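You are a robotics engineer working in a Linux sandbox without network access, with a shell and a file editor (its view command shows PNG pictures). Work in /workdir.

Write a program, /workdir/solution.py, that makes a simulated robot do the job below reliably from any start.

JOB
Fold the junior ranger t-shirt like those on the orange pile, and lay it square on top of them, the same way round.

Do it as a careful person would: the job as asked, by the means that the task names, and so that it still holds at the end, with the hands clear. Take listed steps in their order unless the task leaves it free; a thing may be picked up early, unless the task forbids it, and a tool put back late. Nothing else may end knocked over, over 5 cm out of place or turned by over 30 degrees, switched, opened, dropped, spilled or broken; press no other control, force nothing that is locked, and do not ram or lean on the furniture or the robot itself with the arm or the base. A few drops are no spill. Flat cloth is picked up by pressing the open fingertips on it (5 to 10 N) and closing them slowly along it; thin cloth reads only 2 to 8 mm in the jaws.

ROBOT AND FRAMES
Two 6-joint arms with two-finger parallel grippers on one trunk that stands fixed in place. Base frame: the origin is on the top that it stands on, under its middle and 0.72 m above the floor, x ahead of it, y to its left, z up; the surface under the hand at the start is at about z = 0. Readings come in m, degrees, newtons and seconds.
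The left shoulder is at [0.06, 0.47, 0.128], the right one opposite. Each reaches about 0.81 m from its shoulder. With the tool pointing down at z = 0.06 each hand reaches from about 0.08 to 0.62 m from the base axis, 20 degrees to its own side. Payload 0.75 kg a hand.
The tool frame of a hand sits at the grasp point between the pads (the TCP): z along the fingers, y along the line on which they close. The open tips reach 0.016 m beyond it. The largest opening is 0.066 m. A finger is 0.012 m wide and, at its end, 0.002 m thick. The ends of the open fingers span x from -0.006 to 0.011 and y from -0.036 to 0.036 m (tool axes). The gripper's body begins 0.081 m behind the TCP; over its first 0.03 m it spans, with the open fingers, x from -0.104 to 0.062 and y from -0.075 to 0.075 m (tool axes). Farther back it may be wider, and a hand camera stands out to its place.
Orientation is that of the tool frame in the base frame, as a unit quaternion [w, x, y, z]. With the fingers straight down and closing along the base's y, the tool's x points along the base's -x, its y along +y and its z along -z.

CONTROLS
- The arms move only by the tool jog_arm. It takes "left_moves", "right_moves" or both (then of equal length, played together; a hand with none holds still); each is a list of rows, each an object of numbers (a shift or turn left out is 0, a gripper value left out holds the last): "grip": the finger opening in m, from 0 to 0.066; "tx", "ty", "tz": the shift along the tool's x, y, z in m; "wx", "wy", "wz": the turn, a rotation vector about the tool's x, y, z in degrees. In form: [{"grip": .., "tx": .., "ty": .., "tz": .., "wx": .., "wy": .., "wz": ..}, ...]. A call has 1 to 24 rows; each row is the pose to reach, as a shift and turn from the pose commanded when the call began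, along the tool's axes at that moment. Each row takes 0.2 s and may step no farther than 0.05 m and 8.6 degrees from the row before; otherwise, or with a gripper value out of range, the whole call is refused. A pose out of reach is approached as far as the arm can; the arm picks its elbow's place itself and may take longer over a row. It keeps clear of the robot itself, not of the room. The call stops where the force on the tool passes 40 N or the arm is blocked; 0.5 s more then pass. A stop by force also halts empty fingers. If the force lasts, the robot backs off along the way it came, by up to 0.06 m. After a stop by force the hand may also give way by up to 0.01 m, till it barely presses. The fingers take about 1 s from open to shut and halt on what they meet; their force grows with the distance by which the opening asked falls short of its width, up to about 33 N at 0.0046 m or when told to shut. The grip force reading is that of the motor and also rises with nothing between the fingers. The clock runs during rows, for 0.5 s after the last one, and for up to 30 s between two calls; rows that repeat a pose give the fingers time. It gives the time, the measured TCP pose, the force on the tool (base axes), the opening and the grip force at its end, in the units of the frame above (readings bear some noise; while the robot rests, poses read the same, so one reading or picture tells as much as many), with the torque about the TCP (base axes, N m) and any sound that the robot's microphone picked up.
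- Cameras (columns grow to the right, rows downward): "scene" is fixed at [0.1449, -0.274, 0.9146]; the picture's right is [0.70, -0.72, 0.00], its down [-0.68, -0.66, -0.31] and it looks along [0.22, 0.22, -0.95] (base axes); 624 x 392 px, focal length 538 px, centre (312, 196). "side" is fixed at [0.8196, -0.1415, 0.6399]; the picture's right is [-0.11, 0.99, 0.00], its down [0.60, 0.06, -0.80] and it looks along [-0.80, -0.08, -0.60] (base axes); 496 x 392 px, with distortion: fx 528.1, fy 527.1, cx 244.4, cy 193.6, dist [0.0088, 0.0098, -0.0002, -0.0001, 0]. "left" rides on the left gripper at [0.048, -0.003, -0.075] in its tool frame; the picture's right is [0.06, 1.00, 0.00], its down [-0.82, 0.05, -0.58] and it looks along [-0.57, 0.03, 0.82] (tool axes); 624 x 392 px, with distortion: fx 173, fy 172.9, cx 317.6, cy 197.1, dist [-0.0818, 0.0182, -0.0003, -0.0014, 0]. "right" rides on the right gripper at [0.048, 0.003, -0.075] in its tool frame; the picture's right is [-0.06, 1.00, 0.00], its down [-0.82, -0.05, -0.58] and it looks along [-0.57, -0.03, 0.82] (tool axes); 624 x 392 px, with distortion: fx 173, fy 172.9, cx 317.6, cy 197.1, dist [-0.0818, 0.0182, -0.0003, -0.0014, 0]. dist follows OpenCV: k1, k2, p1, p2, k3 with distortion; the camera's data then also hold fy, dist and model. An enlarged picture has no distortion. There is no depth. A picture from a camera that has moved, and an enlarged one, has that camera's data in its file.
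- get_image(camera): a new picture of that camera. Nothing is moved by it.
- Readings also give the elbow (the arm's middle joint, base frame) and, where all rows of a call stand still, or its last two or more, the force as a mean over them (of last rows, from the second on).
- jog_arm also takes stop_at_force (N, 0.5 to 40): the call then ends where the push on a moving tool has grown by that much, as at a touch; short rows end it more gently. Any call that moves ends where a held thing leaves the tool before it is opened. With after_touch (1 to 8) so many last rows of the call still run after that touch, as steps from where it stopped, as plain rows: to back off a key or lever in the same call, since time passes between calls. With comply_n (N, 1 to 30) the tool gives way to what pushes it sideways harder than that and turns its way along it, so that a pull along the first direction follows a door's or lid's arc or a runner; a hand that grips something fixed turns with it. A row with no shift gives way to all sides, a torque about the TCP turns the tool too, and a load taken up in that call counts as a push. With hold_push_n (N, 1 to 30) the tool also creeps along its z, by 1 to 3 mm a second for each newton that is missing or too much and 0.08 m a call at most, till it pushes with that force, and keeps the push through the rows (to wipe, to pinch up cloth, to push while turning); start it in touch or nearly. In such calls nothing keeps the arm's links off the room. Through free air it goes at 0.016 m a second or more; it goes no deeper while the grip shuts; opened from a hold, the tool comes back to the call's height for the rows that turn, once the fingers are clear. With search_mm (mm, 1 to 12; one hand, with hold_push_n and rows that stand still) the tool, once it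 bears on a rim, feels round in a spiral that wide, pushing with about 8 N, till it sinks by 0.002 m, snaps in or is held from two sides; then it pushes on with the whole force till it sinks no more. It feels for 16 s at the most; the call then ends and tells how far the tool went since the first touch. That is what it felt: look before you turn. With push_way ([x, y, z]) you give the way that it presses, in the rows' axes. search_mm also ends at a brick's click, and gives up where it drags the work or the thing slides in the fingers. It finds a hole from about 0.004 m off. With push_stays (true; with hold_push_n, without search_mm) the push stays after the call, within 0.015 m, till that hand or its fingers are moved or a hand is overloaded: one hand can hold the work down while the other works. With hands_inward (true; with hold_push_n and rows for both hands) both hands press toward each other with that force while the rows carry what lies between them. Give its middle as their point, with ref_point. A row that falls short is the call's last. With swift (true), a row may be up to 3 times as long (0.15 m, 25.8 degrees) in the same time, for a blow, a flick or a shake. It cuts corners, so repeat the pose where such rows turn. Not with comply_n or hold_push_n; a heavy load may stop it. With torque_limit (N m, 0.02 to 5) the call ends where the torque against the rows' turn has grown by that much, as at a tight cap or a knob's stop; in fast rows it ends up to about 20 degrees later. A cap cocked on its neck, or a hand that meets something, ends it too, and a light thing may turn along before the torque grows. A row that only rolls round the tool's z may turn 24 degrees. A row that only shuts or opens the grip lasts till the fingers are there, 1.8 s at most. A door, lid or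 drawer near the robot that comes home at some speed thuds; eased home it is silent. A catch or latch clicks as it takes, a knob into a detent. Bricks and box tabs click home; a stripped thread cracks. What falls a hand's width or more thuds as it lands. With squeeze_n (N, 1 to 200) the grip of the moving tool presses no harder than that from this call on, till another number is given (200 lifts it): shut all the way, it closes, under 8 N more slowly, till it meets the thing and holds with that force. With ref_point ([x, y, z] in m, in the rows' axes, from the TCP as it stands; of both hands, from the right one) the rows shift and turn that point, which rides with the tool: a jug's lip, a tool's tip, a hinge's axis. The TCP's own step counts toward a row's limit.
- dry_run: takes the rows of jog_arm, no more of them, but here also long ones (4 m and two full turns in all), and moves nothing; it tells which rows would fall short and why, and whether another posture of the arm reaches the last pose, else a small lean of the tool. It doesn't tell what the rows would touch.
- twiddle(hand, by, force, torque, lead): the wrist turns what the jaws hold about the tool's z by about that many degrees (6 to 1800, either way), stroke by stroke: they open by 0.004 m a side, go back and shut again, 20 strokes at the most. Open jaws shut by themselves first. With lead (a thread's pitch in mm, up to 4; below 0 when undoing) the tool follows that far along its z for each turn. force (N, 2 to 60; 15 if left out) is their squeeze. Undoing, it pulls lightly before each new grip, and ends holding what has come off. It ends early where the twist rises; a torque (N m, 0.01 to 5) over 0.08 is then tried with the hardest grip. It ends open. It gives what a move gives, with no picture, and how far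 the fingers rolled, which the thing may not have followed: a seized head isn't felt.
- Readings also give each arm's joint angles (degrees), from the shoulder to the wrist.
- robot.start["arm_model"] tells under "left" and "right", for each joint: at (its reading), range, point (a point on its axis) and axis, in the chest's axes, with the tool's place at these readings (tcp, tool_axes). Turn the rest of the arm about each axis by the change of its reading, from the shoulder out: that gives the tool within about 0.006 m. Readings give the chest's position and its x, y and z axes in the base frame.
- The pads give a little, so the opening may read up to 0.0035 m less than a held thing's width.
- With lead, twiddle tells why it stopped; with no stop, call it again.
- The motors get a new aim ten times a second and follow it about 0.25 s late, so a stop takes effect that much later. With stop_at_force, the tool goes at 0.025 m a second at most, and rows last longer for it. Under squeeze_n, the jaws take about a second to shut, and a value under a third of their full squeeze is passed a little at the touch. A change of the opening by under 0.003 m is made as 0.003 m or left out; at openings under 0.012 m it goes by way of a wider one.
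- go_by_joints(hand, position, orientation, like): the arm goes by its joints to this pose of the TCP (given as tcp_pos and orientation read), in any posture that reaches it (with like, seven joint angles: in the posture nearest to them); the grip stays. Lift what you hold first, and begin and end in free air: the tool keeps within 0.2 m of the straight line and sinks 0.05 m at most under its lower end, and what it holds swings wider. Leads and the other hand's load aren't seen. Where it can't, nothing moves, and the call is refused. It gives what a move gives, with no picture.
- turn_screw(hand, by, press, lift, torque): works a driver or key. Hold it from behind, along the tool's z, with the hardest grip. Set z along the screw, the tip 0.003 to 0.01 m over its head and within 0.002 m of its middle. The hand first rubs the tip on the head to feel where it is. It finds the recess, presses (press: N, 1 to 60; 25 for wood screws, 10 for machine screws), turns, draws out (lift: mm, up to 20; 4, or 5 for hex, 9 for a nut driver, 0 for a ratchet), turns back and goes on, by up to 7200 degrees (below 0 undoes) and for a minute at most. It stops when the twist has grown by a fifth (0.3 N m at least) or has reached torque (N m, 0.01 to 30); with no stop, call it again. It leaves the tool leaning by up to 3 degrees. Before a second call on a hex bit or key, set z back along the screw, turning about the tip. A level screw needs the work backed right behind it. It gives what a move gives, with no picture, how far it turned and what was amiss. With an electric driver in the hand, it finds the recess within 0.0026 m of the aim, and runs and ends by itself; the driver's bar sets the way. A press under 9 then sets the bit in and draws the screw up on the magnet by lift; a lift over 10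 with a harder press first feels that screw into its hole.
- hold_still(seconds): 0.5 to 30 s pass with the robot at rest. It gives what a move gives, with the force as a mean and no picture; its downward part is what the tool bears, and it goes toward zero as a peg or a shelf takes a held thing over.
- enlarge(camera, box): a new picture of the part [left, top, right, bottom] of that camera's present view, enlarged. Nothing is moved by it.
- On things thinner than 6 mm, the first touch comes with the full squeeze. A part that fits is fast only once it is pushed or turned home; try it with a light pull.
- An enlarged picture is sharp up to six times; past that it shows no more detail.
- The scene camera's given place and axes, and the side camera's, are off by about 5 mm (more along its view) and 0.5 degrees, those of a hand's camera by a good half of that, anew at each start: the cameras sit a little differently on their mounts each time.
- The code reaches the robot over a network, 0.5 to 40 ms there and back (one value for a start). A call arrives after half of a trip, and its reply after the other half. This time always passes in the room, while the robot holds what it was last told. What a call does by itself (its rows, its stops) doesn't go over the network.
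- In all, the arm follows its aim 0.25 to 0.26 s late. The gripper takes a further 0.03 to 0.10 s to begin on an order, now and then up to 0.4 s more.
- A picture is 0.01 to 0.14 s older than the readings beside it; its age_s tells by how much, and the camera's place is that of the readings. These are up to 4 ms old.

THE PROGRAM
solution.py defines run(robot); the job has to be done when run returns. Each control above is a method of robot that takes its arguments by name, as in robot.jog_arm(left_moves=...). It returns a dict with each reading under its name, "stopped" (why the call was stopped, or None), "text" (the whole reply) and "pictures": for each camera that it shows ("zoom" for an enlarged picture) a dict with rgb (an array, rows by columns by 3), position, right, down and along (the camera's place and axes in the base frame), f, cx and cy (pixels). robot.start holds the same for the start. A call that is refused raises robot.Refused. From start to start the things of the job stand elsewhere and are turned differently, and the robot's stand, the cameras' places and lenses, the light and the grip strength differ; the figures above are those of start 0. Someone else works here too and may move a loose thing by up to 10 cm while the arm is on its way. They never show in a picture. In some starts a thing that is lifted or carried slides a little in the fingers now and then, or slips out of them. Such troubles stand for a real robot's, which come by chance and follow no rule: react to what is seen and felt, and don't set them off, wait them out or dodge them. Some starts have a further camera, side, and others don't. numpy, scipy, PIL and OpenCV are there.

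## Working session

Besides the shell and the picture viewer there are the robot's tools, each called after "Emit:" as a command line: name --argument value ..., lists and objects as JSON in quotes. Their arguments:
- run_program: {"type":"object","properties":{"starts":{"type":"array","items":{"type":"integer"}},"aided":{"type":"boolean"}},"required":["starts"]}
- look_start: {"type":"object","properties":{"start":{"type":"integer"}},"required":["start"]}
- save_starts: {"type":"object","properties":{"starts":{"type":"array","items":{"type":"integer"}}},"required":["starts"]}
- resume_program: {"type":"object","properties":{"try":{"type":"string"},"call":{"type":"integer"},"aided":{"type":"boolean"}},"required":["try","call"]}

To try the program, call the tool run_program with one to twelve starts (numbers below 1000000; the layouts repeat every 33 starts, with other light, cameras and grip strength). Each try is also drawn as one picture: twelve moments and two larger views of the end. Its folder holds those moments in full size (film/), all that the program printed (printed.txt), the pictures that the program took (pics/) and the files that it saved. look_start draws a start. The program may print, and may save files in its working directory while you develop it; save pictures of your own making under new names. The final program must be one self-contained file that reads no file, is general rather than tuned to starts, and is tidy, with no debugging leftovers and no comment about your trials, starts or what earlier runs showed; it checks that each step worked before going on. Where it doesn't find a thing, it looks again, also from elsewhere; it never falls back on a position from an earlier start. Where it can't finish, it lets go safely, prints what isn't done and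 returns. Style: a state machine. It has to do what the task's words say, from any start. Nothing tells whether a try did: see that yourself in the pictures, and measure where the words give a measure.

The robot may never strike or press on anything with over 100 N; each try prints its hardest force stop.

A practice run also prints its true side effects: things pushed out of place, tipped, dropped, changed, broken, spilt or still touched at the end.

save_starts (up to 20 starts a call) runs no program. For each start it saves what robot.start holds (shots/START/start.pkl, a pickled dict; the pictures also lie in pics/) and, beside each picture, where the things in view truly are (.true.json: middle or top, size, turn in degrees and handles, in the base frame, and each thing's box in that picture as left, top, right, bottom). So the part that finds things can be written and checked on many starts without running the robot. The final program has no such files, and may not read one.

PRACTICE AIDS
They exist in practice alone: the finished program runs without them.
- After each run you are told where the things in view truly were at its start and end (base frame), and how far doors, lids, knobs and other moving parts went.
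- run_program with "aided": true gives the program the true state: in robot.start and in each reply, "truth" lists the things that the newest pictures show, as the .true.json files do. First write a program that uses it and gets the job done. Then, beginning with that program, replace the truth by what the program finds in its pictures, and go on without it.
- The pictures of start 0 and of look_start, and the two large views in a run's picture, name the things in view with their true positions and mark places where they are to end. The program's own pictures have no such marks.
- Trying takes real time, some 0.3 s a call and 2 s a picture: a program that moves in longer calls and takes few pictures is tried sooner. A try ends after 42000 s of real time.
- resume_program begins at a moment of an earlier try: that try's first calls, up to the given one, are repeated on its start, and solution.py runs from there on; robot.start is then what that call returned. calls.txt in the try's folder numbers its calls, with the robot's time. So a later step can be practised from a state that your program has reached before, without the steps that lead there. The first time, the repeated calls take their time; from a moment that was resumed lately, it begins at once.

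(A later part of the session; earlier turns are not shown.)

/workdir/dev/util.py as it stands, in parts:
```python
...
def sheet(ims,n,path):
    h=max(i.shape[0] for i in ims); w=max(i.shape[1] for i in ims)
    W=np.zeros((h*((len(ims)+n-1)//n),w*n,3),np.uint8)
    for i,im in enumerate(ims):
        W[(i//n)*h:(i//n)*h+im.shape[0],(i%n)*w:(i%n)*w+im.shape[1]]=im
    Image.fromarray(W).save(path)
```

View /tmp/a.png

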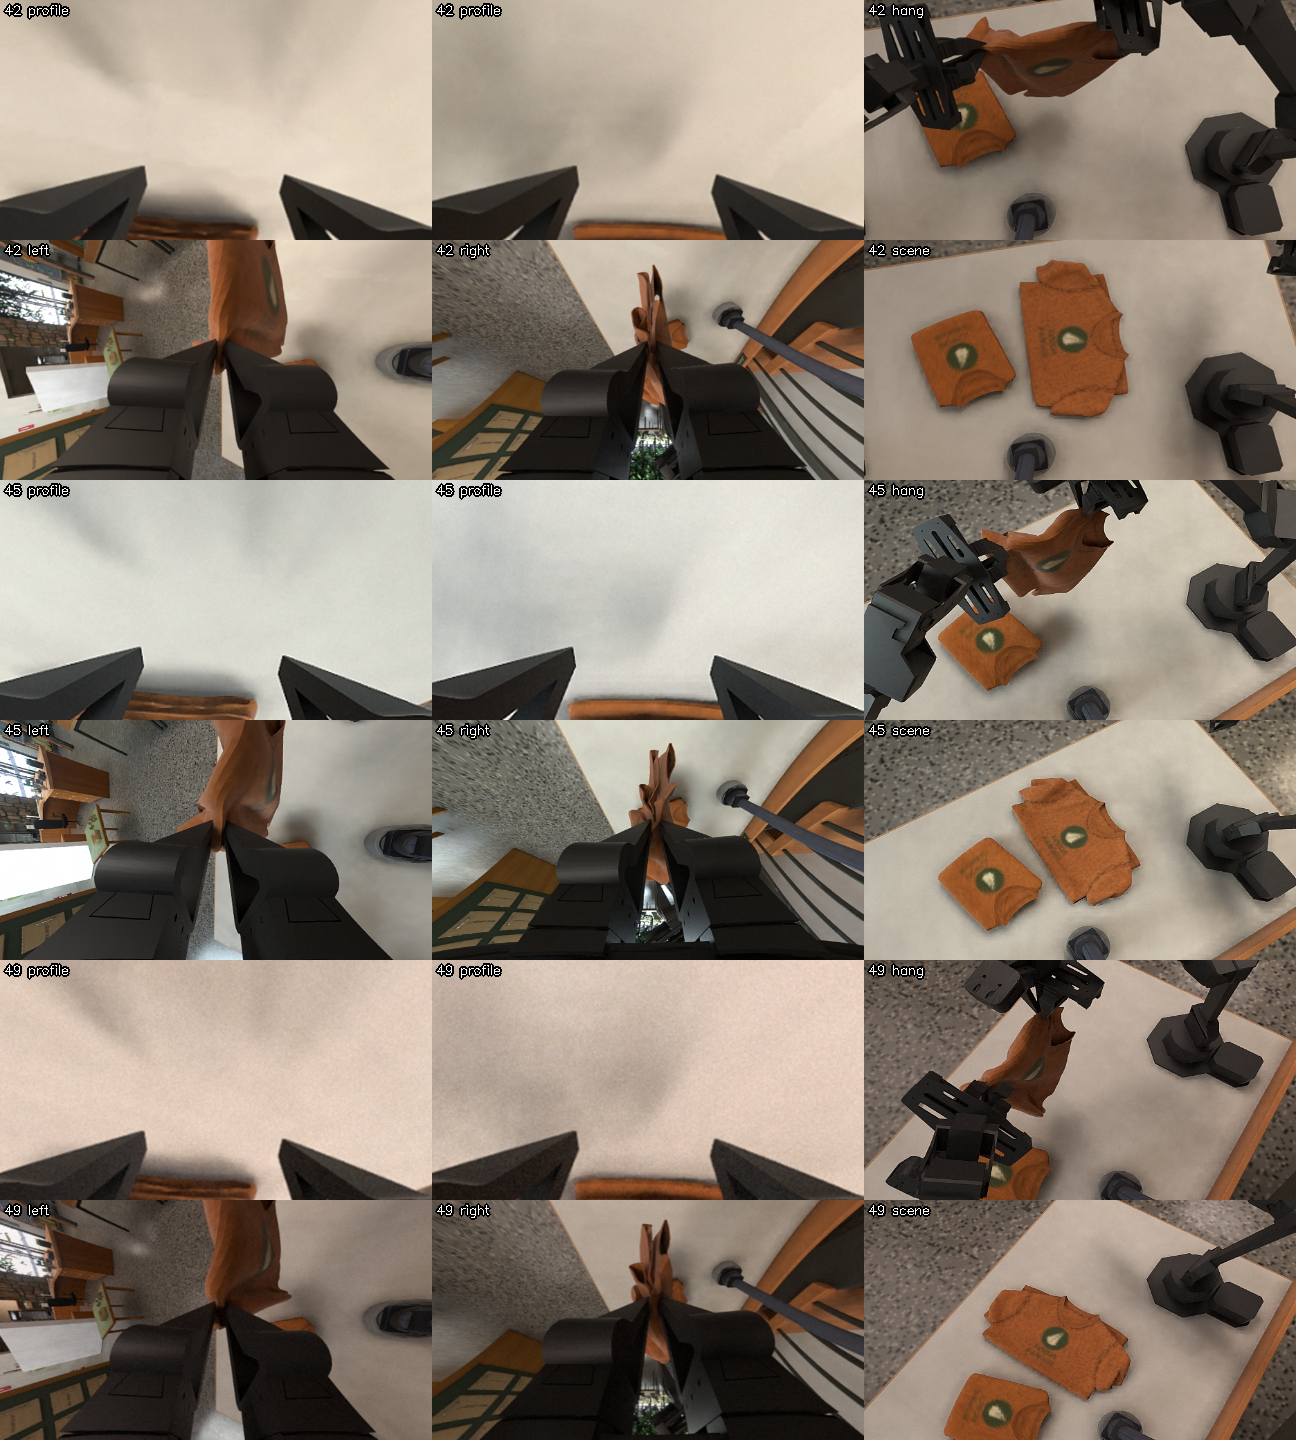

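```bash
cd /workdir && ls -la runs/00[5-9]_start3 | head -60; wc -l dev/e*.py; sed -n 1,200p dev/e3.py | cut -c1-200 | head -90
```

```text
runs/005_start3:
total 15372
drwxr-xr-x   4 agent agent     4096 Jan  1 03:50 .
drwxr-xr-x 101 agent agent     4096 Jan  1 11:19 ..
-rw-r--r--   1 agent agent 14700545 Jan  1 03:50 cal.pkl
-rw-r--r--   1 agent agent      576 Jan  1  1970 calls.txt
drwxr-xr-x   2 agent agent     4096 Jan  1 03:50 film
-rw-r--r--   1 agent agent  1001385 Jan  1  1970 film.png
drwxr-xr-x   2 agent agent     4096 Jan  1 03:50 pics
-rw-r--r--   1 agent agent       42 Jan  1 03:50 printed.txt
-rw-r--r--   1 agent agent     4182 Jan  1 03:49 solution.py

runs/006_start3:
total 1372
drwxr-xr-x   4 agent agent    4096 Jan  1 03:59 .
drwxr-xr-x 101 agent agent    4096 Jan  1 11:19 ..
-rw-r--r--   1 agent agent     674 Jan  1  1970 calls.txt
drwxr-xr-x   2 agent agent    4096 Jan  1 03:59 film
-rw-r--r--   1 agent agent 1352538 Jan  1  1970 film.png
-rw-r--r--   1 agent agent    1698 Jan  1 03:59 log.txt
drwxr-xr-x   2 agent agent    4096 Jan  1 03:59 pics
-rw-r--r--   1 agent agent      65 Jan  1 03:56 printed.txt
-rw-r--r--   1 agent agent   17357 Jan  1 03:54 solution.py

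runs/007_start3:
total 1392
drwxr-xr-x   4 agent agent    4096 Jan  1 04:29 .
drwxr-xr-x 101 agent agent    4096 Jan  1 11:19 ..
-rw-r--r--   1 agent agent    1946 Jan  1  1970 calls.txt
drwxr-xr-x   2 agent agent    4096 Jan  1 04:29 film
-rw-r--r--   1 agent agent 1371886 Jan  1  1970 film.png
-rw-r--r--   1 agent agent    7140 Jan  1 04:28 log.txt
drwxr-xr-x   2 agent agent    4096 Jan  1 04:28 pics
-rw-r--r--   1 agent agent       0 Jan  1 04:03 printed.txt
-rw-r--r--   1 agent agent   23093 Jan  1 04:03 solution.py

runs/008_start3:
total 1428
drwxr-xr-x   4 agent agent    4096 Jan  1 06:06 .
drwxr-xr-x 101 agent agent    4096 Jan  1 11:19 ..
-rw-r--r--   1 agent agent    1471 Jan  1  1970 calls.txt
drwxr-xr-x   2 agent agent    4096 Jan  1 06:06 film
-rw-r--r--   1 agent agent 1404074 Jan  1  1970 film.png
-rw-r--r--   1 agent agent    5777 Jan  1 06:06 log.txt
drwxr-xr-x   2 agent agent    4096 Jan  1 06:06 pics
-rw-r--r--   1 agent agent       0 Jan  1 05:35 printed.txt
-rw-r--r--   1 agent agent   26717 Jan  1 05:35 solution.py

runs/009_start3:
total 1428
drwxr-xr-x   4 agent agent    4096 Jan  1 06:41 .
drwxr-xr-x 101 agent agent    4096 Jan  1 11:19 ..
-rw-r--r--   1 agent agent    1111 Jan  1  1970 calls.txt
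drwxr-xr-x   2 agent agent    4096 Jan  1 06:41 film
-rw-r--r--   1 agent agent 1408013 Jan  1  1970 film.png
-rw-r--r--   1 agent agent    3448 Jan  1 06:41 log.txt
drwxr-xr-x   2 agent agent    4096 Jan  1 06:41 pics
-rw-r--r--   1 agent agent       0 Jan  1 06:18 printed.txt
-rw-r--r--   1 agent agent   25452 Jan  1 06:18 solution.py
   17 dev/e1.py
   11 dev/e2.py
   23 dev/e3.py
   68 dev/e4.py
   48 dev/e5.py
   36 dev/e6.py
   56 dev/ex.py
   88 dev/ex2.py
   96 dev/ex3.py
  443 total
VAR={3:dict(op=0.05,push=10,rows=4,lean=35),9:dict(op=0.05,push=7,rows=2,lean=20),12:dict(op=0.035,push=10,rows=3,lean=35),2:dict(op=0.05,push=15,rows=1,lean=0),
     0:dict(op=0.066,push=10,rows=4,lean=35),1:dict(op=0.035,push=15,rows=1,lean=20),4:dict(op=0.025,push=10,rows=2,lean=35),6:dict(op=0.04,push=7,rows=6,lean=30)}
def run(robot):
    H=Hands(robot); V=VAR[which(robot)]; H.note(V)
    o,ang=survey(H); a,b=way(ang),way(ang+90)
    A=H.arm; pl,pr=o-0.025*a+0.097*b,o-0.40*a+0.097*b
    got=pinch(H,{'left':(pl,A['left'].aim(pl+UP*0.05,ang-180,level=True)),'right':(pr,A['right'].aim(pr+UP*0.02,ang,-8,level=True))},V['op'],V['push'],V['rows'])
    snap(H,'left','right','side')
    w=[H.arm[h].width for h in HANDS]; print(V,w)
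    if min(w)<0.001: return
    L=np.linalg.norm((got['left']-got['right'])[:2])+0.002
    def line(hem,phi,z,roll,pl,pr):
        hem=np.array([*hem,z]); sh=hem-L*way(phi); return (hem,A['left'].aim(hem,phi-180,pl,roll),None),(sh,A['right'].aim(sh,phi,pr,-roll),None)
    def moves(ws,**kw):
        l,r=zip(*[line(*w) for w in ws]); H.path({'left':l,'right':r},**kw)
    h0=got['left'][:2]; ln=V['lean']
    moves([(h0+[0.01,-0.01],ang+2,0.10,5,0,-4),((0.46,0.01),ang+10,0.2,15,0,0),((0.45,0.01),ang+22,0.30,20,0,0),((0.44,0.03),50,0.37,25,0,0)],step=0.035); H.log('up'); snap(H)
    moves([((0.44,0.03),68,0.38,30,0,0),((0.45,0.03),86,0.38,35,0,0),((0.46,0.03),104,0.38,40,0,0)],step=0.035); H.log('turned'); snap(H)
    moves([((0.47,0.02),98,0.28,40,5,0),((0.37,0.02),98,0.17,max(ln,25),8,0)],step=0.025); H.log('half'); snap(H)
    moves([((0.29,0.02),98,0.09,ln,10,0),((0.22,0.02),98,0.028,ln,12,0)],step=0.02); H.log('down'); snap(H,'scene','side','left','right')
    H.go(left=(None,None,0.025),right=(None,None,0.025))
    H.path({h:[(H.arm[h].p-0.05*H.arm[h].R[:,2],None,None),(H.arm[h].p-0.05*H.arm[h].R[:,2]+UP*0.08,None,None)] for h in HANDS},step=0.025); H.log('off'); snap(H,'left','right')
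    H.go(left=((0.25,0.35,0.2),pose(-60),None),right=((0.33,-0.55,0.2),pose(60),None),step=0.048); snap(H)
```

```bash
cd /workdir/dev && python3 - <<'E'
import cv2,glob,numpy as np
from util import sheet
ims=[]
for r in ('005_start3','006_start3','007_start3','007_start5','008_start3','008_start5'):
    im=cv2.imread(f'/workdir/runs/{r}/film.png')[:600,:,::-1]; im=cv2.resize(im,None,fx=0.6,fy=0.6,interpolation=cv2.INTER_AREA); cv2.putText(im,r,(300,20),0,0.6,(255,255,0),2); ims.append(im)
sheet(ims,2,'/tmp/a.png')
E
```

```text
(no output)
```

View /tmp/a.png

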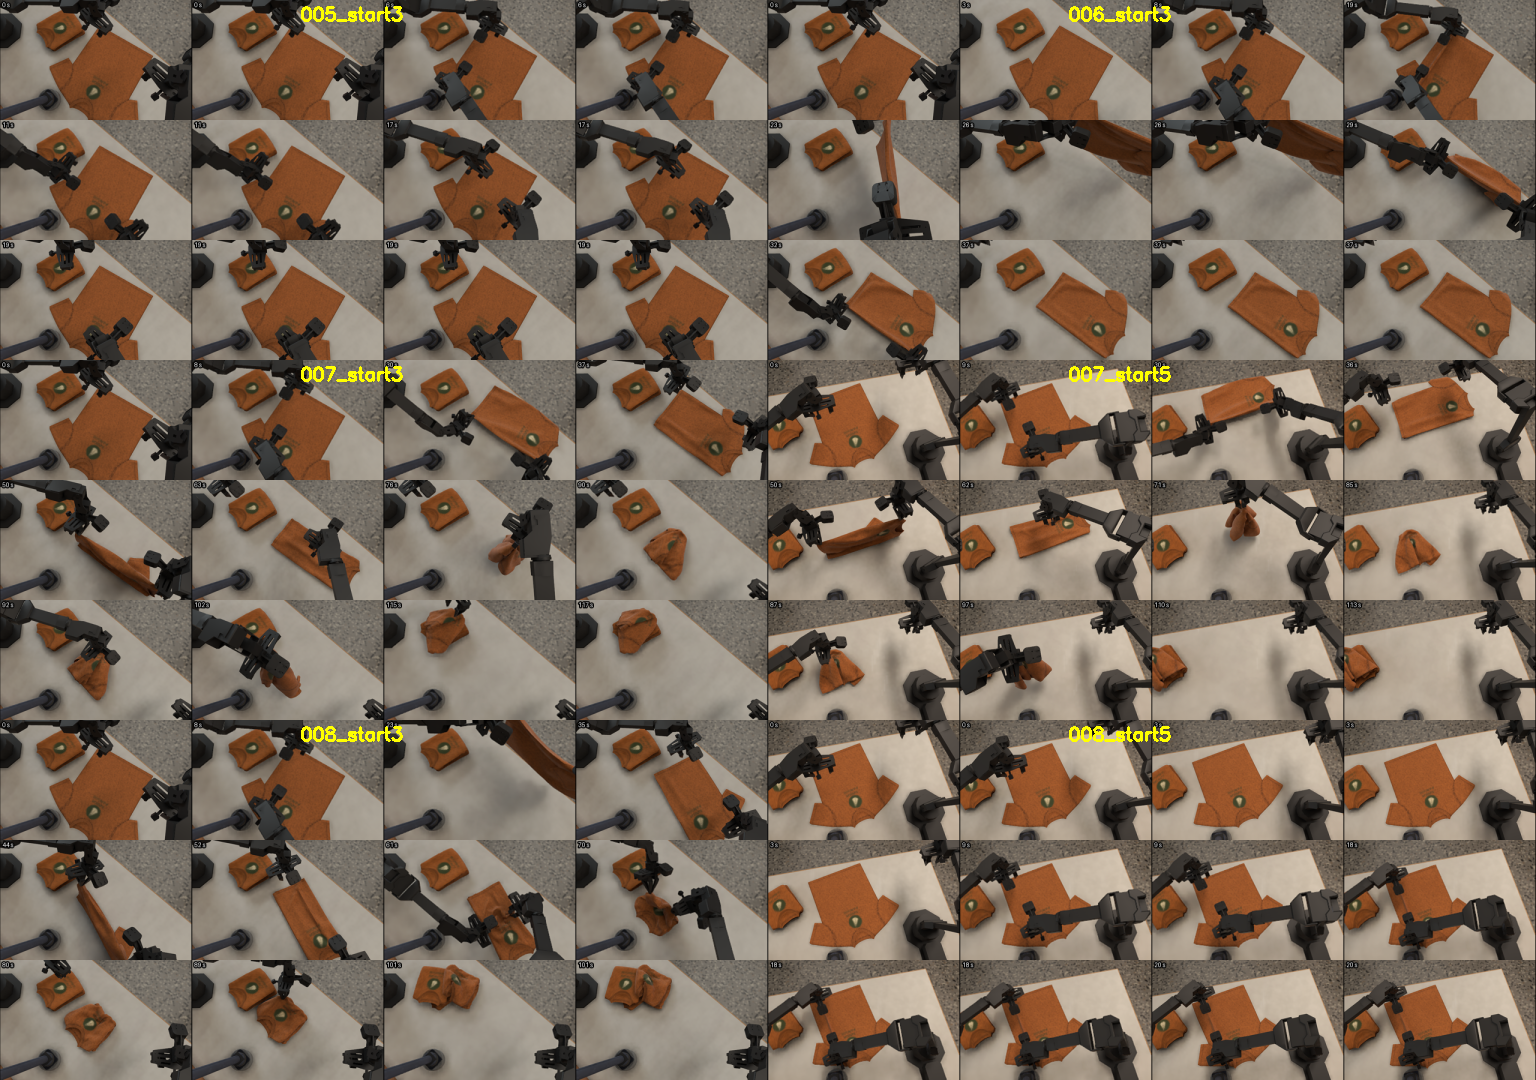

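```bash
cd /workdir/dev && wc -l *.py && cat main.py
```

```text
    17 e1.py
    11 e2.py
    23 e3.py
    68 e4.py
    48 e5.py
    36 e6.py
    56 ex.py
    88 ex2.py
    96 ex3.py
    65 fake.py
    70 h.py
     9 ids.py
    23 kin0.py
    60 lib0.py
   184 lib1.py
   887 main.py
   881 main_012.py
    13 res.py
    20 res2.py
    24 rv.py
    14 show.py
    10 sides.py
    11 stage.py
    23 t1.py
    19 t2.py
    19 t3.py
    10 t4.py
    24 t5.py
    15 t6.py
    12 t7.py
    25 t8.py
    17 t9.py
    36 util.py
     9 v.py
     5 v10.py
    67 vis0.py
    24 x1.py
  3019 total
"""Fold the flat T-shirt like those on the pile and lay it square on top of them.

Both hands lift the shirt by its middle and lay it down halved, collar on top.
The left hand slides the pile to where both hands reach it. The halved shirt is
lifted by one side crease and lowered on the pile along a U, which tucks both
sides under. Then the pile is slid back to its place.

Lengths are in metres and angles in degrees, in the base frame.
"""
from collections import Counter
from dataclasses import dataclass, replace

import cv2
import numpy as np
from scipy.optimize import least_squares
from scipy.spatial import cKDTree
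from scipy.spatial.transform import Rotation

HANDS = ("left", "right")
UP = np.array([0.0, 0.0, 1.0])
WIDE_OPEN = 0.066
TIP = 0.016                 # fingertips beyond the TCP
BITE = 0.008                # pinched cloth beyond the TCP
PRESS = 9                   # newtons on the cloth during a pinch

# Left half of a T-shirt's outline, as (distance from the collar's tips, distance
# from the middle line). It is stretched to fit what the pictures show.
PATTERN = np.array([(0.016, 0.0), (0.013, 0.025), (0.0, 0.054), (0.048, 0.160), (0.105, 0.257),
                    (0.201, 0.204), (0.185, 0.166), (0.448, 0.166)])
LAYER = 0.004               # thickness of the flat shirt
FOLDED = 0.021              # thickness of a folded one

# Where the halved shirt's crease and the pile are put, so that both hands reach them.
CREASE_SPOT, CREASE_HEADING = np.array([0.275, -0.04, 0.0]), 88.0
WORK_SPOT, WORK_HEADING = np.array([0.265, 0.115, 0.0]), 12.0
LANE = 0.205                # y at which the left hand fits behind the pile
NEAR = 0.018                # a pile this close to its goal is left there
PARKED = {"left": np.array([0.30, 0.50, 0.30]), "right": np.array([0.33, -0.52, 0.22])}

T = dict(extra=0.009, crease=0.003, opening=0.056, over=0.032, low=0.157, end=0.016, lean=45, far=0.002, dz=0.012, ds=0.012, de=0.003, pat=0.004, arc=0.0, tension=0.002, inset=0.022, skim=0.005, slant=18,
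         pats=((0.075, 0.062), (0.015, 0.064), (-0.05, 0.064), (0.075, -0.062)))


class Trouble(Exception):
    """A step has failed; the text says how."""


# ---------------------------------------------------------------- geometry

def turn(vector):
    return Rotation.from_rotvec(vector).as_matrix()


def way(degrees):
    return np.array([np.cos(np.radians(degrees)), np.sin(np.radians(degrees)), 0.0])


def heading_of(vector):
    return np.degrees(np.arctan2(vector[1], vector[0]))


def wrap(degrees):
    return (degrees + 180) % 360 - 180


def flat(point):
    return np.array([point[0], point[1], 0.0])


def tool_axes(yaw, pitch=0.0, roll=0.0):
    """Fingers down with the camera looking along yaw; tips swung ahead by pitch, left by roll."""
    swing = Rotation.from_euler("yxz", [-pitch, roll, yaw], degrees=True).as_matrix()
    return swing @ np.diag([-1.0, 1.0, -1.0])


# ---------------------------------------------------------------- arms

class Arm:
    """Kinematics of one arm, its last readings and the pose it was last told to take."""

    def __init__(self, start, hand):
        model, chest = start["arm_model"][hand], np.array(start["chest position"])
        self.hand = hand
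        self.used = [i for i, axis in enumerate(model["axis"]) if np.linalg.norm(axis) > 0.5]
        self.home, self.limits, self.pivots, self.axes = (
            np.array(model[key], float)[self.used] for key in ("at", "range", "point", "axis"))
        self.pivots += chest
        self.axes /= np.linalg.norm(self.axes, axis=1)[:, None]
        self.limits[2, 0] = max(self.limits[2, 0], 14)      # the elbow stays bent
        self.home_tcp = np.array(model["tcp"]) + chest
        self.home_axes = Rotation.from_matrix(np.array(model["tool_axes"]).T).as_matrix()
        chain = [*self.pivots[[1, 2, 4]], self.home_tcp]
        self.links = np.linalg.norm(np.diff(chain, axis=0), axis=1)
        self.offsets = np.zeros(6)      # true joint angles minus their readings, in radians
        self.drop = 0.0                 # how much lower the hand is than reckoned, found by touch
        self.read(start)
        self.told = self.read_pose

    def read(self, reply):
        w, x, y, z = reply[self.hand + "_orientation"]
        self.read_pose = (np.array(reply[self.hand + "_tcp_pos"], float),
                          Rotation.from_quat([x, y, z, w]).as_matrix())
        self.joints = np.array(reply[self.hand + "_joint angles"], float)[self.used]
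        self.width = reply[self.hand + "_width"]

    def forward(self, joints):
        """Position, axes and Jacobian of the tool."""
        spin, shift, axes, pivots = np.eye(3), np.zeros(3), [], []
        steps = turn(self.axes * np.radians(joints - self.home)[:, None])
        for axis, pivot, step in zip(self.axes, self.pivots, steps):
            axes.append(spin @ axis)
            pivots.append(spin @ pivot + shift)
            shift, spin = shift + spin @ (pivot - step @ pivot), spin @ step
        tcp, axes = spin @ self.home_tcp + shift, np.array(axes)
        return tcp, spin @ self.home_axes, np.r_[np.cross(axes, tcp - pivots).T, axes.T]

    def inverse(self, position, axes, joints):
        for _ in range(40):
            tcp, now, jacobian = self.forward(joints)
            miss = np.r_[position - tcp, Rotation.from_matrix(axes @ now.T).as_rotvec()]
            if np.abs(miss).max() < 3e-4:
                break
            step = np.degrees(jacobian.T @ np.linalg.solve(jacobian @ jacobian.T + 1e-4 * np.eye(6), miss))
            joints = np.clip(joints + step * 15 / max(np.abs(step).max(), 15), *self.limits.T)
        return joints

    def corrected(self, pose, joints=None, sign=1):
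        """The true pose that belongs to a read one or, with sign -1, the other way round."""
        error = sign * (self.forward(self.joints if joints is None else joints)[2] @ self.offsets)
        return pose[0] + error[:3] - sign * self.drop * UP, turn(error[3:]) @ pose[1]

    def point(self, beyond):
        """Where the point that far beyond the TCP truly is."""
        position, axes = self.corrected(self.read_pose)
        return position + beyond * axes[:, 2]

    def trim(self, directions=np.eye(3)):
        """Along these directions, count the next move from where the hand has got to."""
        position, axes = self.told
        directions = np.atleast_2d(directions)
        self.told = position + directions.T @ directions @ (self.read_pose[0] - position), axes

    def strain(self, wrist, fingers):
        """How far beyond comfortable reach these wrist places and finger directions are."""
        upper, fore = self.links[:2]
        span = wrist - self.pivots[1]
        length, level = np.linalg.norm(span, axis=-1), np.linalg.norm(span[..., :2], axis=-1)
        chord = np.clip(length, 0.1, upper + fore)
        rise = np.arctan2(span[..., 2], level) - np.arccos(
            np.clip((fore ** 2 + chord ** 2 - upper ** 2) / (2 * fore * chord), -1, 1))
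        outward = np.sum(span[..., :2] * fingers[..., :2], axis=-1) / level
        bend = np.degrees(np.arccos(np.clip(np.cos(rise) * outward + np.sin(rise) * fingers[..., 2], -1, 1)))
        excess = (length - (upper + fore - 0.018), 0.17 - level, 0.003 * (bend - 116), 0.003 * (20 - bend),
                  0.11 - np.linalg.norm(wrist[..., :2], axis=-1))
        return np.maximum(excess, 0).sum(axis=0)

    def reach(self, point, yaw, pitch=0.0, roll=0.0, beyond=0.0, level=False):
        """The pose that puts a point beyond the TCP there, leaning no more than reach demands.

        With level, both fingertips stay at one height.
        """
        pitches, rolls = np.meshgrid(pitch + np.arange(-50, 51.0), [roll] if level else roll + np.arange(-80, 81.0))
        a, b = np.radians(pitches)[..., None], np.radians(rolls)[..., None]
        fingers = np.sin(a) * way(yaw) + np.cos(a) * (np.sin(b) * way(yaw + 90) - np.cos(b) * UP)
        strain = self.strain(point - (self.links[2] + beyond) * fingers, fingers)
        best = np.argmin(1e6 * strain + 3 * (pitches - pitch) ** 2 + (rolls - roll) ** 2)
        axes = tool_axes(yaw, pitches.flat[best], rolls.flat[best])
        return point - beyond * axes[:, 2], axes


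class Hands:
    """Moves of one or both hands through true poses in the base frame."""

    def __init__(self, robot):
        self.robot = robot
        self.arms = {hand: Arm(robot.start, hand) for hand in HANDS}
        self.left, self.right = self.arms.values()

    def play(self, tracks, **options):
        """Send rows of (pose, grip); a pose of None stands still."""
        for first in range(0, len(next(iter(tracks.values()))), 24):
            moves, ends = {}, {}
            for hand, track in tracks.items():
                arm = self.arms[hand]
                joints, (origin, frame), rows = arm.joints, arm.told, []
                for pose, grip in track[first:first + 24]:
                    if pose is not None:
                        joints = arm.inverse(*pose, joints)
                    position, axes = ends[hand] = arm.told if pose is None else arm.corrected(pose, joints, -1)
                    values = np.r_[frame.T @ (position - origin),
                                   Rotation.from_matrix(frame.T @ axes).as_rotvec(degrees=True)]
                    rows.append(dict(zip(("tx", "ty", "tz", "wx", "wy", "wz"), values.tolist())))
                    if grip is not None:
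                        rows[-1]["grip"] = float(grip)
                moves[hand + "_moves"] = rows
            reply = self.robot.jog_arm(**moves, **options)
            for arm in self.arms.values():
                arm.read(reply)
            short = any(np.linalg.norm(self.arms[hand].read_pose[0] - end[0]) > 0.065 for hand, end in ends.items())
            for hand, end in ends.items():
                self.arms[hand].told = self.arms[hand].read_pose if reply["stopped"] or short else end
            if reply["stopped"] or short:
                raise Trouble(reply["stopped"] or "a hand fell short of its goal")

    def move(self, step=0.045, grip=None, **routes):
        """Take each named hand straight through its list of poses, in time with the other."""
        tracks = {hand: [] for hand in routes}
        last = {hand: self.arms[hand].corrected(self.arms[hand].told) for hand in routes}
        for poses in zip(*routes.values()):
            legs = {hand: (position - last[hand][0], Rotation.from_matrix(last[hand][1].T @ axes).as_rotvec())
                    for hand, (position, axes) in zip(routes, poses)}
            count = 1 + int(max(max(np.linalg.norm(shift) / step, np.degrees(np.linalg.norm(spin)) / 7.5)
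                                for shift, spin in legs.values()))
            for hand, (shift, spin) in legs.items():
                tracks[hand] += [((last[hand][0] + part * shift, last[hand][1] @ turn(part * spin)), grip)
                                 for part in np.arange(1, count + 1) / count]
            last = dict(zip(routes, poses))
        self.play(tracks)

    def shifted(self, hand, up=0.0, back=0.0):
        """The hand's pose, raised and drawn back along its fingers."""
        position, axes = self.arms[hand].corrected(self.arms[hand].told)
        return position + up * UP - back * axes[:, 2], axes

    def press(self, hands, force, rows):
        """Creep along the fingers till their tips rest on something."""
        arms = [self.arms[hand] for hand in hands]
        for _ in range(10):
            before = [arm.read_pose[0][2] for arm in arms]
            self.play({hand: [(None, None)] * rows for hand in hands}, hold_push_n=force)
            for arm in arms:
                arm.trim(arm.told[1][:, 2])
            if all(height - arm.read_pose[0][2] < 0.0006 * rows for height, arm in zip(before, arms)):
                return
        raise Trouble("the fingertips touched nothing")

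    def rise(self, hands, height):
        """Lift the hands off what they have pressed on."""
        self.move(step=0.025, **{hand: [self.shifted(hand, up=height)] for hand in hands})
        for hand in hands:
            self.arms[hand].trim(self.arms[hand].told[1][:, 2])

    def pinch(self, spots, opening, thickness):
        """Press the open fingertips on the cloth, shut them and lift a little.

        spots gives each hand a place and its tool's axes. Returns where each hand took hold.
        """
        self.move(step=0.03, grip=opening, **{
            hand: [(spot + (thickness + 0.015) * UP - 0.04 * axes[:, 2], axes),
                   (spot + thickness * UP - 0.024 * axes[:, 2], axes)] for hand, (spot, axes) in spots.items()})
        self.play({hand: [(None, None)] * 7 for hand in HANDS}, hold_push_n=PRESS)
        self.press(HANDS, PRESS, 3)
        for arm in self.arms.values():
            arm.drop = np.clip(arm.drop + arm.point(TIP)[2] - thickness / 2, -0.012, 0.012)
        self.play({hand: [(None, opening / 2), (None, 0.0)] for hand in HANDS}, hold_push_n=PRESS)
        holds = [flat(arm.point(BITE)) for arm in self.arms.values()]
        self.rise(HANDS, 0.045)
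        return holds

    def let_go(self, leans):
        """Open a little, draw the fingers out of the cloth and rise, with these (yaw, pitch, roll)."""
        self.play({hand: [(None, 0.03)] for hand in HANDS})
        routes = {}
        for hand, (yaw, pitch, roll) in leans.items():
            clear = self.shifted(hand, back=0.03)[0]
            routes[hand] = [self.arms[hand].reach(clear, yaw, pitch, roll),
                            self.arms[hand].reach(clear + 0.08 * UP, yaw, pitch, 0.6 * roll)]
        self.move(step=0.025, **routes)


# ---------------------------------------------------------------- pictures

def label_pixels(rgb):
    """+1 for orange cloth with its print, -1 for the bare table, 0 for what is dark, like the robot."""
    soft = cv2.GaussianBlur(rgb.astype(np.float32), (0, 0), 0.7)
    red, blue = soft[..., 0], soft[..., 2]
    warmth = (red - blue) / (red + blue + 30)
    lit = np.clip(warmth[rgb.max(axis=2) > 50] * 255, 0, 255).astype(np.uint8)
    level = cv2.threshold(np.r_[lit, np.uint8(0)], 0, 255, cv2.THRESH_OTSU)[0] / 255
    cloth = (warmth > np.clip(level, 0.24, 0.42)).astype(np.uint8)
    cloth = cv2.morphologyEx(cloth, cv2.MORPH_OPEN, np.ones((5, 5), np.uint8))
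    table = blue > max(1.6 * np.median(blue[cloth > 0]) if cloth.any() else 0, 60)
    cv2.drawContours(cloth, cv2.findContours(cloth, cv2.RETR_EXTERNAL, cv2.CHAIN_APPROX_NONE)[0], -1, 1, -1)
< truncated lines 323-651 >
...eering by swing.

        side is the push's direction from the pile's heading, a multiple of 90.
        """
        pile = self.pile
        deep, wide = (pile.width, pile.length) if side % 180 else (pile.length, pile.width)
        swing = np.clip(swing, -np.degrees(10 * distance), np.degrees(10 * distance))
        gyration = (pile.length ** 2 + pile.width ** 2) / 12
        offset = np.clip(-gyration * np.radians(swing) / distance, 0.045 - wide / 2, wide / 2 - 0.045)
        centre, heading = pile.centre, wrap(pile.heading + side)
        backwards = abs(wrap(heading + swing / 2 + 45)) > 90     # keeps the wrist away from its stops

        def hand(gap, height):
            tips = centre - (deep / 2 + gap) * way(heading) + offset * way(heading + 90) + height * UP
            outward = way(heading + 90) * np.sign(way(heading + 90) @ (tips - self.left.pivots[0]))
            tips = next((tips + shift * outward for shift in np.arange(0, 0.04, 0.004)
                         if self.from_foot(tips + shift * outward) > 0.205), tips + 0.04 * outward)
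            yaw, pitch = (heading - 180, -T['slant']) if backwards else (heading, T['slant'])
            return self.left.reach(tips, yaw, pitch, beyond=TIP, level=True)

        self.hands.move(grip=WIDE_OPEN, left=[hand(0.04, pile.thickness + 0.07)])
        self.hands.move(step=0.025, left=[hand(0.04, 0.014)])
        self.hands.press(["left"], 3, 4)
        height = self.left.point(TIP)[2] + T["skim"]    # lower tips jam on the table, higher ones part the pile
        self.hands.rise(["left"], 0.02)
        legs = [[hand(gap, height)] for gap in (0.036, 0.028, 0.02)]
        route, count = [], int(distance / 0.012) + 1
        for _ in range(count):
            centre = centre + distance / count * way(heading + swing / count / 2)
            heading += swing / count
            route.append(hand(0.009, height))
        for leg in legs + [route[first:first + 4] for first in range(0, count, 4)]:
            self.left.trim(UP)
            self.hands.move(step=0.015, left=leg)
        self.pile = replace(pile, centre=centre, heading=wrap(heading - side))
        self.hands.move(step=0.03, left=[hand(0.038, 0.016), hand(0.04, pile.thickness + 0.09)])

    def next_push(self, centre, heading):
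        """The (side, distance, swing) of the next push toward this place, or None once it is there."""
        pile = self.pile
        swing = wrap(heading - pile.heading)

        def split(lengthwise):
            ways = np.c_[way(lengthwise), way(pile.heading + swing / 2 + 90)]
            return np.linalg.solve(ways[:2], (centre - pile.centre)[:2])

        along, across = split(pile.heading)
        steer = swing if abs(across) < NEAR else 0
        if along < -NEAR:       # toward the robot, but not up against the left arm's foot
            steps = np.arange(0, -along, 0.002)[:, None]
            clear = (self.from_foot(pile.at(-steps, 0)) > 0.26) & (self.from_foot(pile.at(-steps, 0.12)) > 0.2)
            room = 0.002 * np.cumprod(clear).sum()
            if room > NEAR:
                return 180, room, steer
            across = split(heading)[1]
        elif along > NEAR:      # away from it: the hand has to fit between the trunk and that foot
            wrist = pile.at(-pile.length / 2 - 0.17, 0)
            if abs(wrist[1] - LANE) < 0.06 or wrist[0] > 0.2:
                return 0, along, steer
            if along > 1.6 * NEAR:
                shift = LANE - pile.centre[1]
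                return 90 * np.sign(shift), max(abs(shift), NEAR), wrap(-pile.heading)
        if abs(across) > NEAR or abs(swing) > 9:
            return 90 if across > 0 else -90, max(abs(across), NEAR), swing
        return None

    def slide_pile(self, centre, heading):
        """Push the pile to this place, looking after each push. Tells whether it got there."""
        for _ in range(8):
            push = self.next_push(centre, heading)
            if push is None:
                break
            try:
                self.push_pile(*push)
            except Trouble:
                self.hands.move(step=0.025, left=[self.hands.shifted("left", back=0.13)])
            self.check_pile()
        return np.linalg.norm(centre - self.pile.centre) < 0.04 and abs(wrap(heading - self.pile.heading)) < 15

    # ---- states

    def survey(self):
        """Find the flat shirt, and use it to calibrate the cameras and the arms."""
        self.park()
        scene, = self.look("scene")
        rough = self.find("flat shirt", Garment(cut_pattern(), LAYER), [scene], stretch=0.03)
        views = []
        for spots in (((0.05, 0.19, 0.14, -102), (-0.06, -0.17, 0.14, 48)),
                      ((0.175, 0.105, 0.09, -175), (-0.145, 0.05, 0.09, 0))):
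            self.hands.move(**{hand: [self.hands.arms[hand].reach(rough.at(along, left) + up * UP, rough.heading + yaw)]
                               for hand, (along, left, up, yaw) in zip(HANDS, spots)})
            views += self.look(*HANDS)
        self.hands.move(**{hand: [self.hands.shifted(hand, up=0.06)] for hand in HANDS})
        errors = calibrate(scene, views, rough)
        if errors is None:
            return self.survey
        self.errors, self.left.offsets, self.right.offsets = errors, errors[6:12], errors[18:24]
        self.shirt = self.find("flat shirt", rough, [scene] + views, stretch=0.03)
        return self.measure_pile

    def measure_pile(self):
        """Find the pile, which way its collars point, their size and how many there are."""
        self.park()
        scene, left = self.look("scene", "left")
        self.pile = self.find("pile", Garment(cut_pattern(0.222, 0.172), 2 * FOLDED), [scene, left], self.shirt, 0.1)
        yaw = self.across_pile()
        axes = tool_axes(yaw)
        self.hands.move(left=[(self.pile.centre + height * UP, axes) for height in (0.2, 0.13)])
        self.hands.press(["left"], 5, 14)
        count = round(self.left.point(TIP)[2] / FOLDED)
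        self.hands.rise(["left"], 0.06)
        if count < 1:
            return self.measure_pile
        views = sum((self.look_down(self.pile.centre + shift * way(yaw), yaw) for shift in (-0.03, 0.03)), [])
        self.pile = self.find("pile", Garment(self.pile.shape, count * FOLDED), views + [scene], self.shirt, 0.1)
        return self.take_middle

    def take_middle(self):
        """Pinch the shirt near both sides, as far from its collar as the folded ones are long."""
        def spots():
            along, out = self.pile.length + T["extra"] - self.shirt.length / 2, self.shirt.width / 2 - 0.021
            return {hand: (self.shirt.at(along, sign * out), tool_axes(self.shirt.heading - sign * 90))
                    for hand, sign in zip(HANDS, (1, -1))}

        self.hands.move(**{hand: [(spot + 0.14 * UP, axes)] for hand, (spot, axes) in spots().items()})
        seen = locate(self.look("left", "right", "scene"), self.errors, self.shirt, self.pile)
        if seen is None or apart(seen, self.shirt) > (0.015, 0):
            return self.survey
        self.shirt = seen
        self.holds = self.hands.pinch(spots(), 0.04 + 0.004 * (self.visits["take_middle"] - 1), LAYER)
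        if not self.holding():
            self.put_back()
            return self.take_middle
        return self.halve

    def halve(self):
        """Let both halves hang from the hands, then draw them down flat with the collar's half on top."""
        middle, span = sum(self.holds) / 2, np.linalg.norm(self.holds[0] - self.holds[1]) + 0.002
        length, heading = self.pile.length + T["extra"], self.shirt.heading

        def grips(point, height, yaw, lean):
            return [arm.reach(point + sign * span / 2 * way(yaw + 90) + height * UP, yaw - sign * 90,
                              roll=-sign * lean, beyond=BITE) for arm, sign in ((self.left, 1), (self.right, -1))]

        def laying(short, height, lean):
            return grips(CREASE_SPOT - short * way(CREASE_HEADING), height, CREASE_HEADING, lean)

        hang = length + 0.045
        self.carry(0.03, [grips(middle, height, heading, 0) for height in (hang / 2, hang)])
        above = CREASE_SPOT - (length + 0.015) * way(CREASE_HEADING)
        self.carry(0.035, [grips(middle + part * (above - middle), hang - 0.015 * part,
                                 heading + part * wrap(CREASE_HEADING - heading), 15 * part)
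                           for part in (0.25, 0.5, 0.75, 1)])
        self.carry(0.025, [laying(length - 0.025, length - 0.025, 20), laying(0.12, 0.115, 35)])
        self.left.trim()
        self.right.trim()
        self.carry(0.018, [laying(0.05, 0.05, 35), laying(0, 0.022, 35)])
        self.hands.let_go({"left": (CREASE_HEADING - 90, 0, -35), "right": (CREASE_HEADING + 90, 0, 35)})
        stretch = np.array([self.shirt.length, self.shirt.width / 2]) / PATTERN[-1]
        self.shirt = Garment(cut_pattern(length / stretch[0]) * stretch, 2.5 * LAYER,
                             CREASE_SPOT - length / 2 * way(CREASE_HEADING), CREASE_HEADING)
        self.park()
        self.shirt = self.find("halved shirt", self.shirt, self.look("scene", "left", "right"), self.pile, 0.03)
        return self.fetch_pile

    def fetch_pile(self):
        self.check_pile()
        self.home = self.home or self.pile
        if not self.slide_pile(WORK_SPOT, WORK_HEADING):
            raise Trouble("the pile could not be brought within reach of both hands")
        return self.take_side

    def take_side(self):
        """Pinch both layers at the ends of the line where the right side is to fold under."""
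        def spots(height):
            left = -self.pile.width / 2 - T["crease"]
            return {"left": (self.shirt.at(self.shirt.length / 2 - T["inset"], left) + height * UP, -12),
                    "right": (self.shirt.at(self.shirt.length / 2 - 0.185, left) + height * UP, 15)}

        def pose(hand, spot, pitch):
            return self.hands.arms[hand].reach(spot, self.shirt.heading, pitch, level=True)

        self.park()
        scene = self.look("scene")
        self.pile = self.find("pile", self.pile, scene + self.look_down(self.pile.centre, self.across_pile()), self.shirt)
        self.shirt = self.find("halved shirt", self.shirt, scene, self.pile, 0.03)
        self.hands.move(**{hand: [pose(hand, spot - np.sign(pitch) * 0.04 * way(self.shirt.heading), pitch)]
                           for hand, (spot, pitch) in spots(0.13).items()})
        seen = locate(self.look("left", "right", "scene"), self.errors, self.shirt, self.pile)
        if seen is None or apart(seen, self.shirt) > (0.015, 0):
            return self.take_side
        self.holds = self.hands.pinch({hand: (flat(spot), pose(hand, spot, pitch)[1])
                                       for hand, (spot, pitch) in spots(0.06).items()}, T["opening"], 2 * LAYER)
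        if not self.holding(0.004):
            self.put_back()
            return self.take_side
        return self.stack

    def stack(self):
        """Hang the halved shirt from its side crease and lower it on the pile along a U.

        On the way to the left its hanging side is laid down; on the way back the
        middle comes over that, and the short side trails in underneath.
        """
        pile, shirt, hold = self.pile, self.shirt, self.holds[0]
        span = np.linalg.norm(hold - self.holds[1]) + T["tension"]
        inset = (shirt.at(shirt.length / 2, 0) - hold) @ way(shirt.heading)
        edge = pile.width / 2

        def grips(point, height, yaw, lean, ds=0.0, dz=0.0):
            point = point + height * UP
            return (self.left.reach(point + ds * way(yaw + 90) + dz * UP, yaw, -12, lean, beyond=BITE),
                    self.right.reach(point - span * way(yaw), yaw, 15, lean, beyond=BITE))

        def laying(left, height, lean, k=0, de=0):
            return grips(pile.at(pile.length / 2 + T["far"] - inset, left), pile.thickness + height, pile.heading, lean, k * T["ds"] + de, k * T["dz"])

        hang = pile.thickness + 0.365
        lifted = hold + 0.07 * way(shirt.heading + 90) + 0.04 * way(shirt.heading)
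        self.carry(0.035, [grips(hold + part * (lifted - hold), height, shirt.heading, 0)
                           for part, height in ((0.5, 0.15), (0.9, 0.28), (1, hang - 0.01))])
        locate(self.look("left", "right", "scene")[:1], self.errors, self.pile)
        above = pile.at(pile.length / 2 - inset, -edge - 0.015)
        self.carry(0.035, [grips(lifted + part * (above - lifted), hang,
                                 shirt.heading + part * wrap(pile.heading - shirt.heading), 0)
                           for part in (0.25, 0.5, 0.75, 1)])
        low = T["low"]
        self.carry(0.025, [laying(-0.08, 0.33, 0), laying(0.02, 0.245, 5, 0.5)])
        self.left.trim(UP)
        self.right.trim(UP)
        self.carry(0.025, [laying(edge + T["over"], low, 10, 1)])
        self.carry(0.022, [laying(0.065, 0.145 + T["arc"], 20, 0.7), laying(0.03, 0.125 + T["arc"], 30, 0.3), laying(-0.003, 0.093 + T["arc"] / 2, T["lean"])])
        self.left.trim()
        self.right.trim()
        end = -edge + T["end"]
        self.carry(0.015, [laying(end + 0.036, 0.055, T["lean"]), laying(end + 0.015, 0.04, T["lean"], 0, T["de"]), laying(end, 0.03, 45, 0, T["de"])])
        self.hands.let_go({"left": (pile.heading, -12, 35), "right": (pile.heading, 15, 35)})
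        self.shirt, self.stacked, self.before = None, True, pile
        return self.inspect

    def inspect(self):
        self.hands.move(right=[self.right.reach(PARKED["right"], 60)])
        self.pile = replace(self.pile, thickness=self.pile.thickness + FOLDED)
        views = sum((self.look_down(self.pile.at(0, left), self.across_pile(), 0.35) for left in (-0.04, 0.04)), [])
        self.pile = self.find("pile", self.pile, views, stretch=0.05)
        return self.return_pile if self.visits["tidy"] else self.tidy

    def tidy(self):
        self.pile = self.before
        top = self.pile.thickness
        for along, left in T["pats"]:
            spot = self.pile.at(along, left)
            above, down = (self.left.reach(spot + (top + height) * UP, self.across_pile(), beyond=TIP) for height in (0.075, T["pat"]))
            self.hands.move(grip=0.04, left=[above])
            self.hands.move(step=0.02, left=[down, down, above])
        return self.inspect

    def return_pile(self):
        if not self.slide_pile(self.home.centre, self.home.heading):
            self.faults.append("the pile is not back in its place")
        return self.finish

    def finish(self):
        self.park()

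    def run(self):
        state = self.survey
        while state is not None:
            self.visits[state.__name__] += 1
            if self.visits[state.__name__] > 4:
                raise Trouble(f"{state.__name__} failed again and again")
            state = state()


def run(robot):
    Job(robot).run()
```

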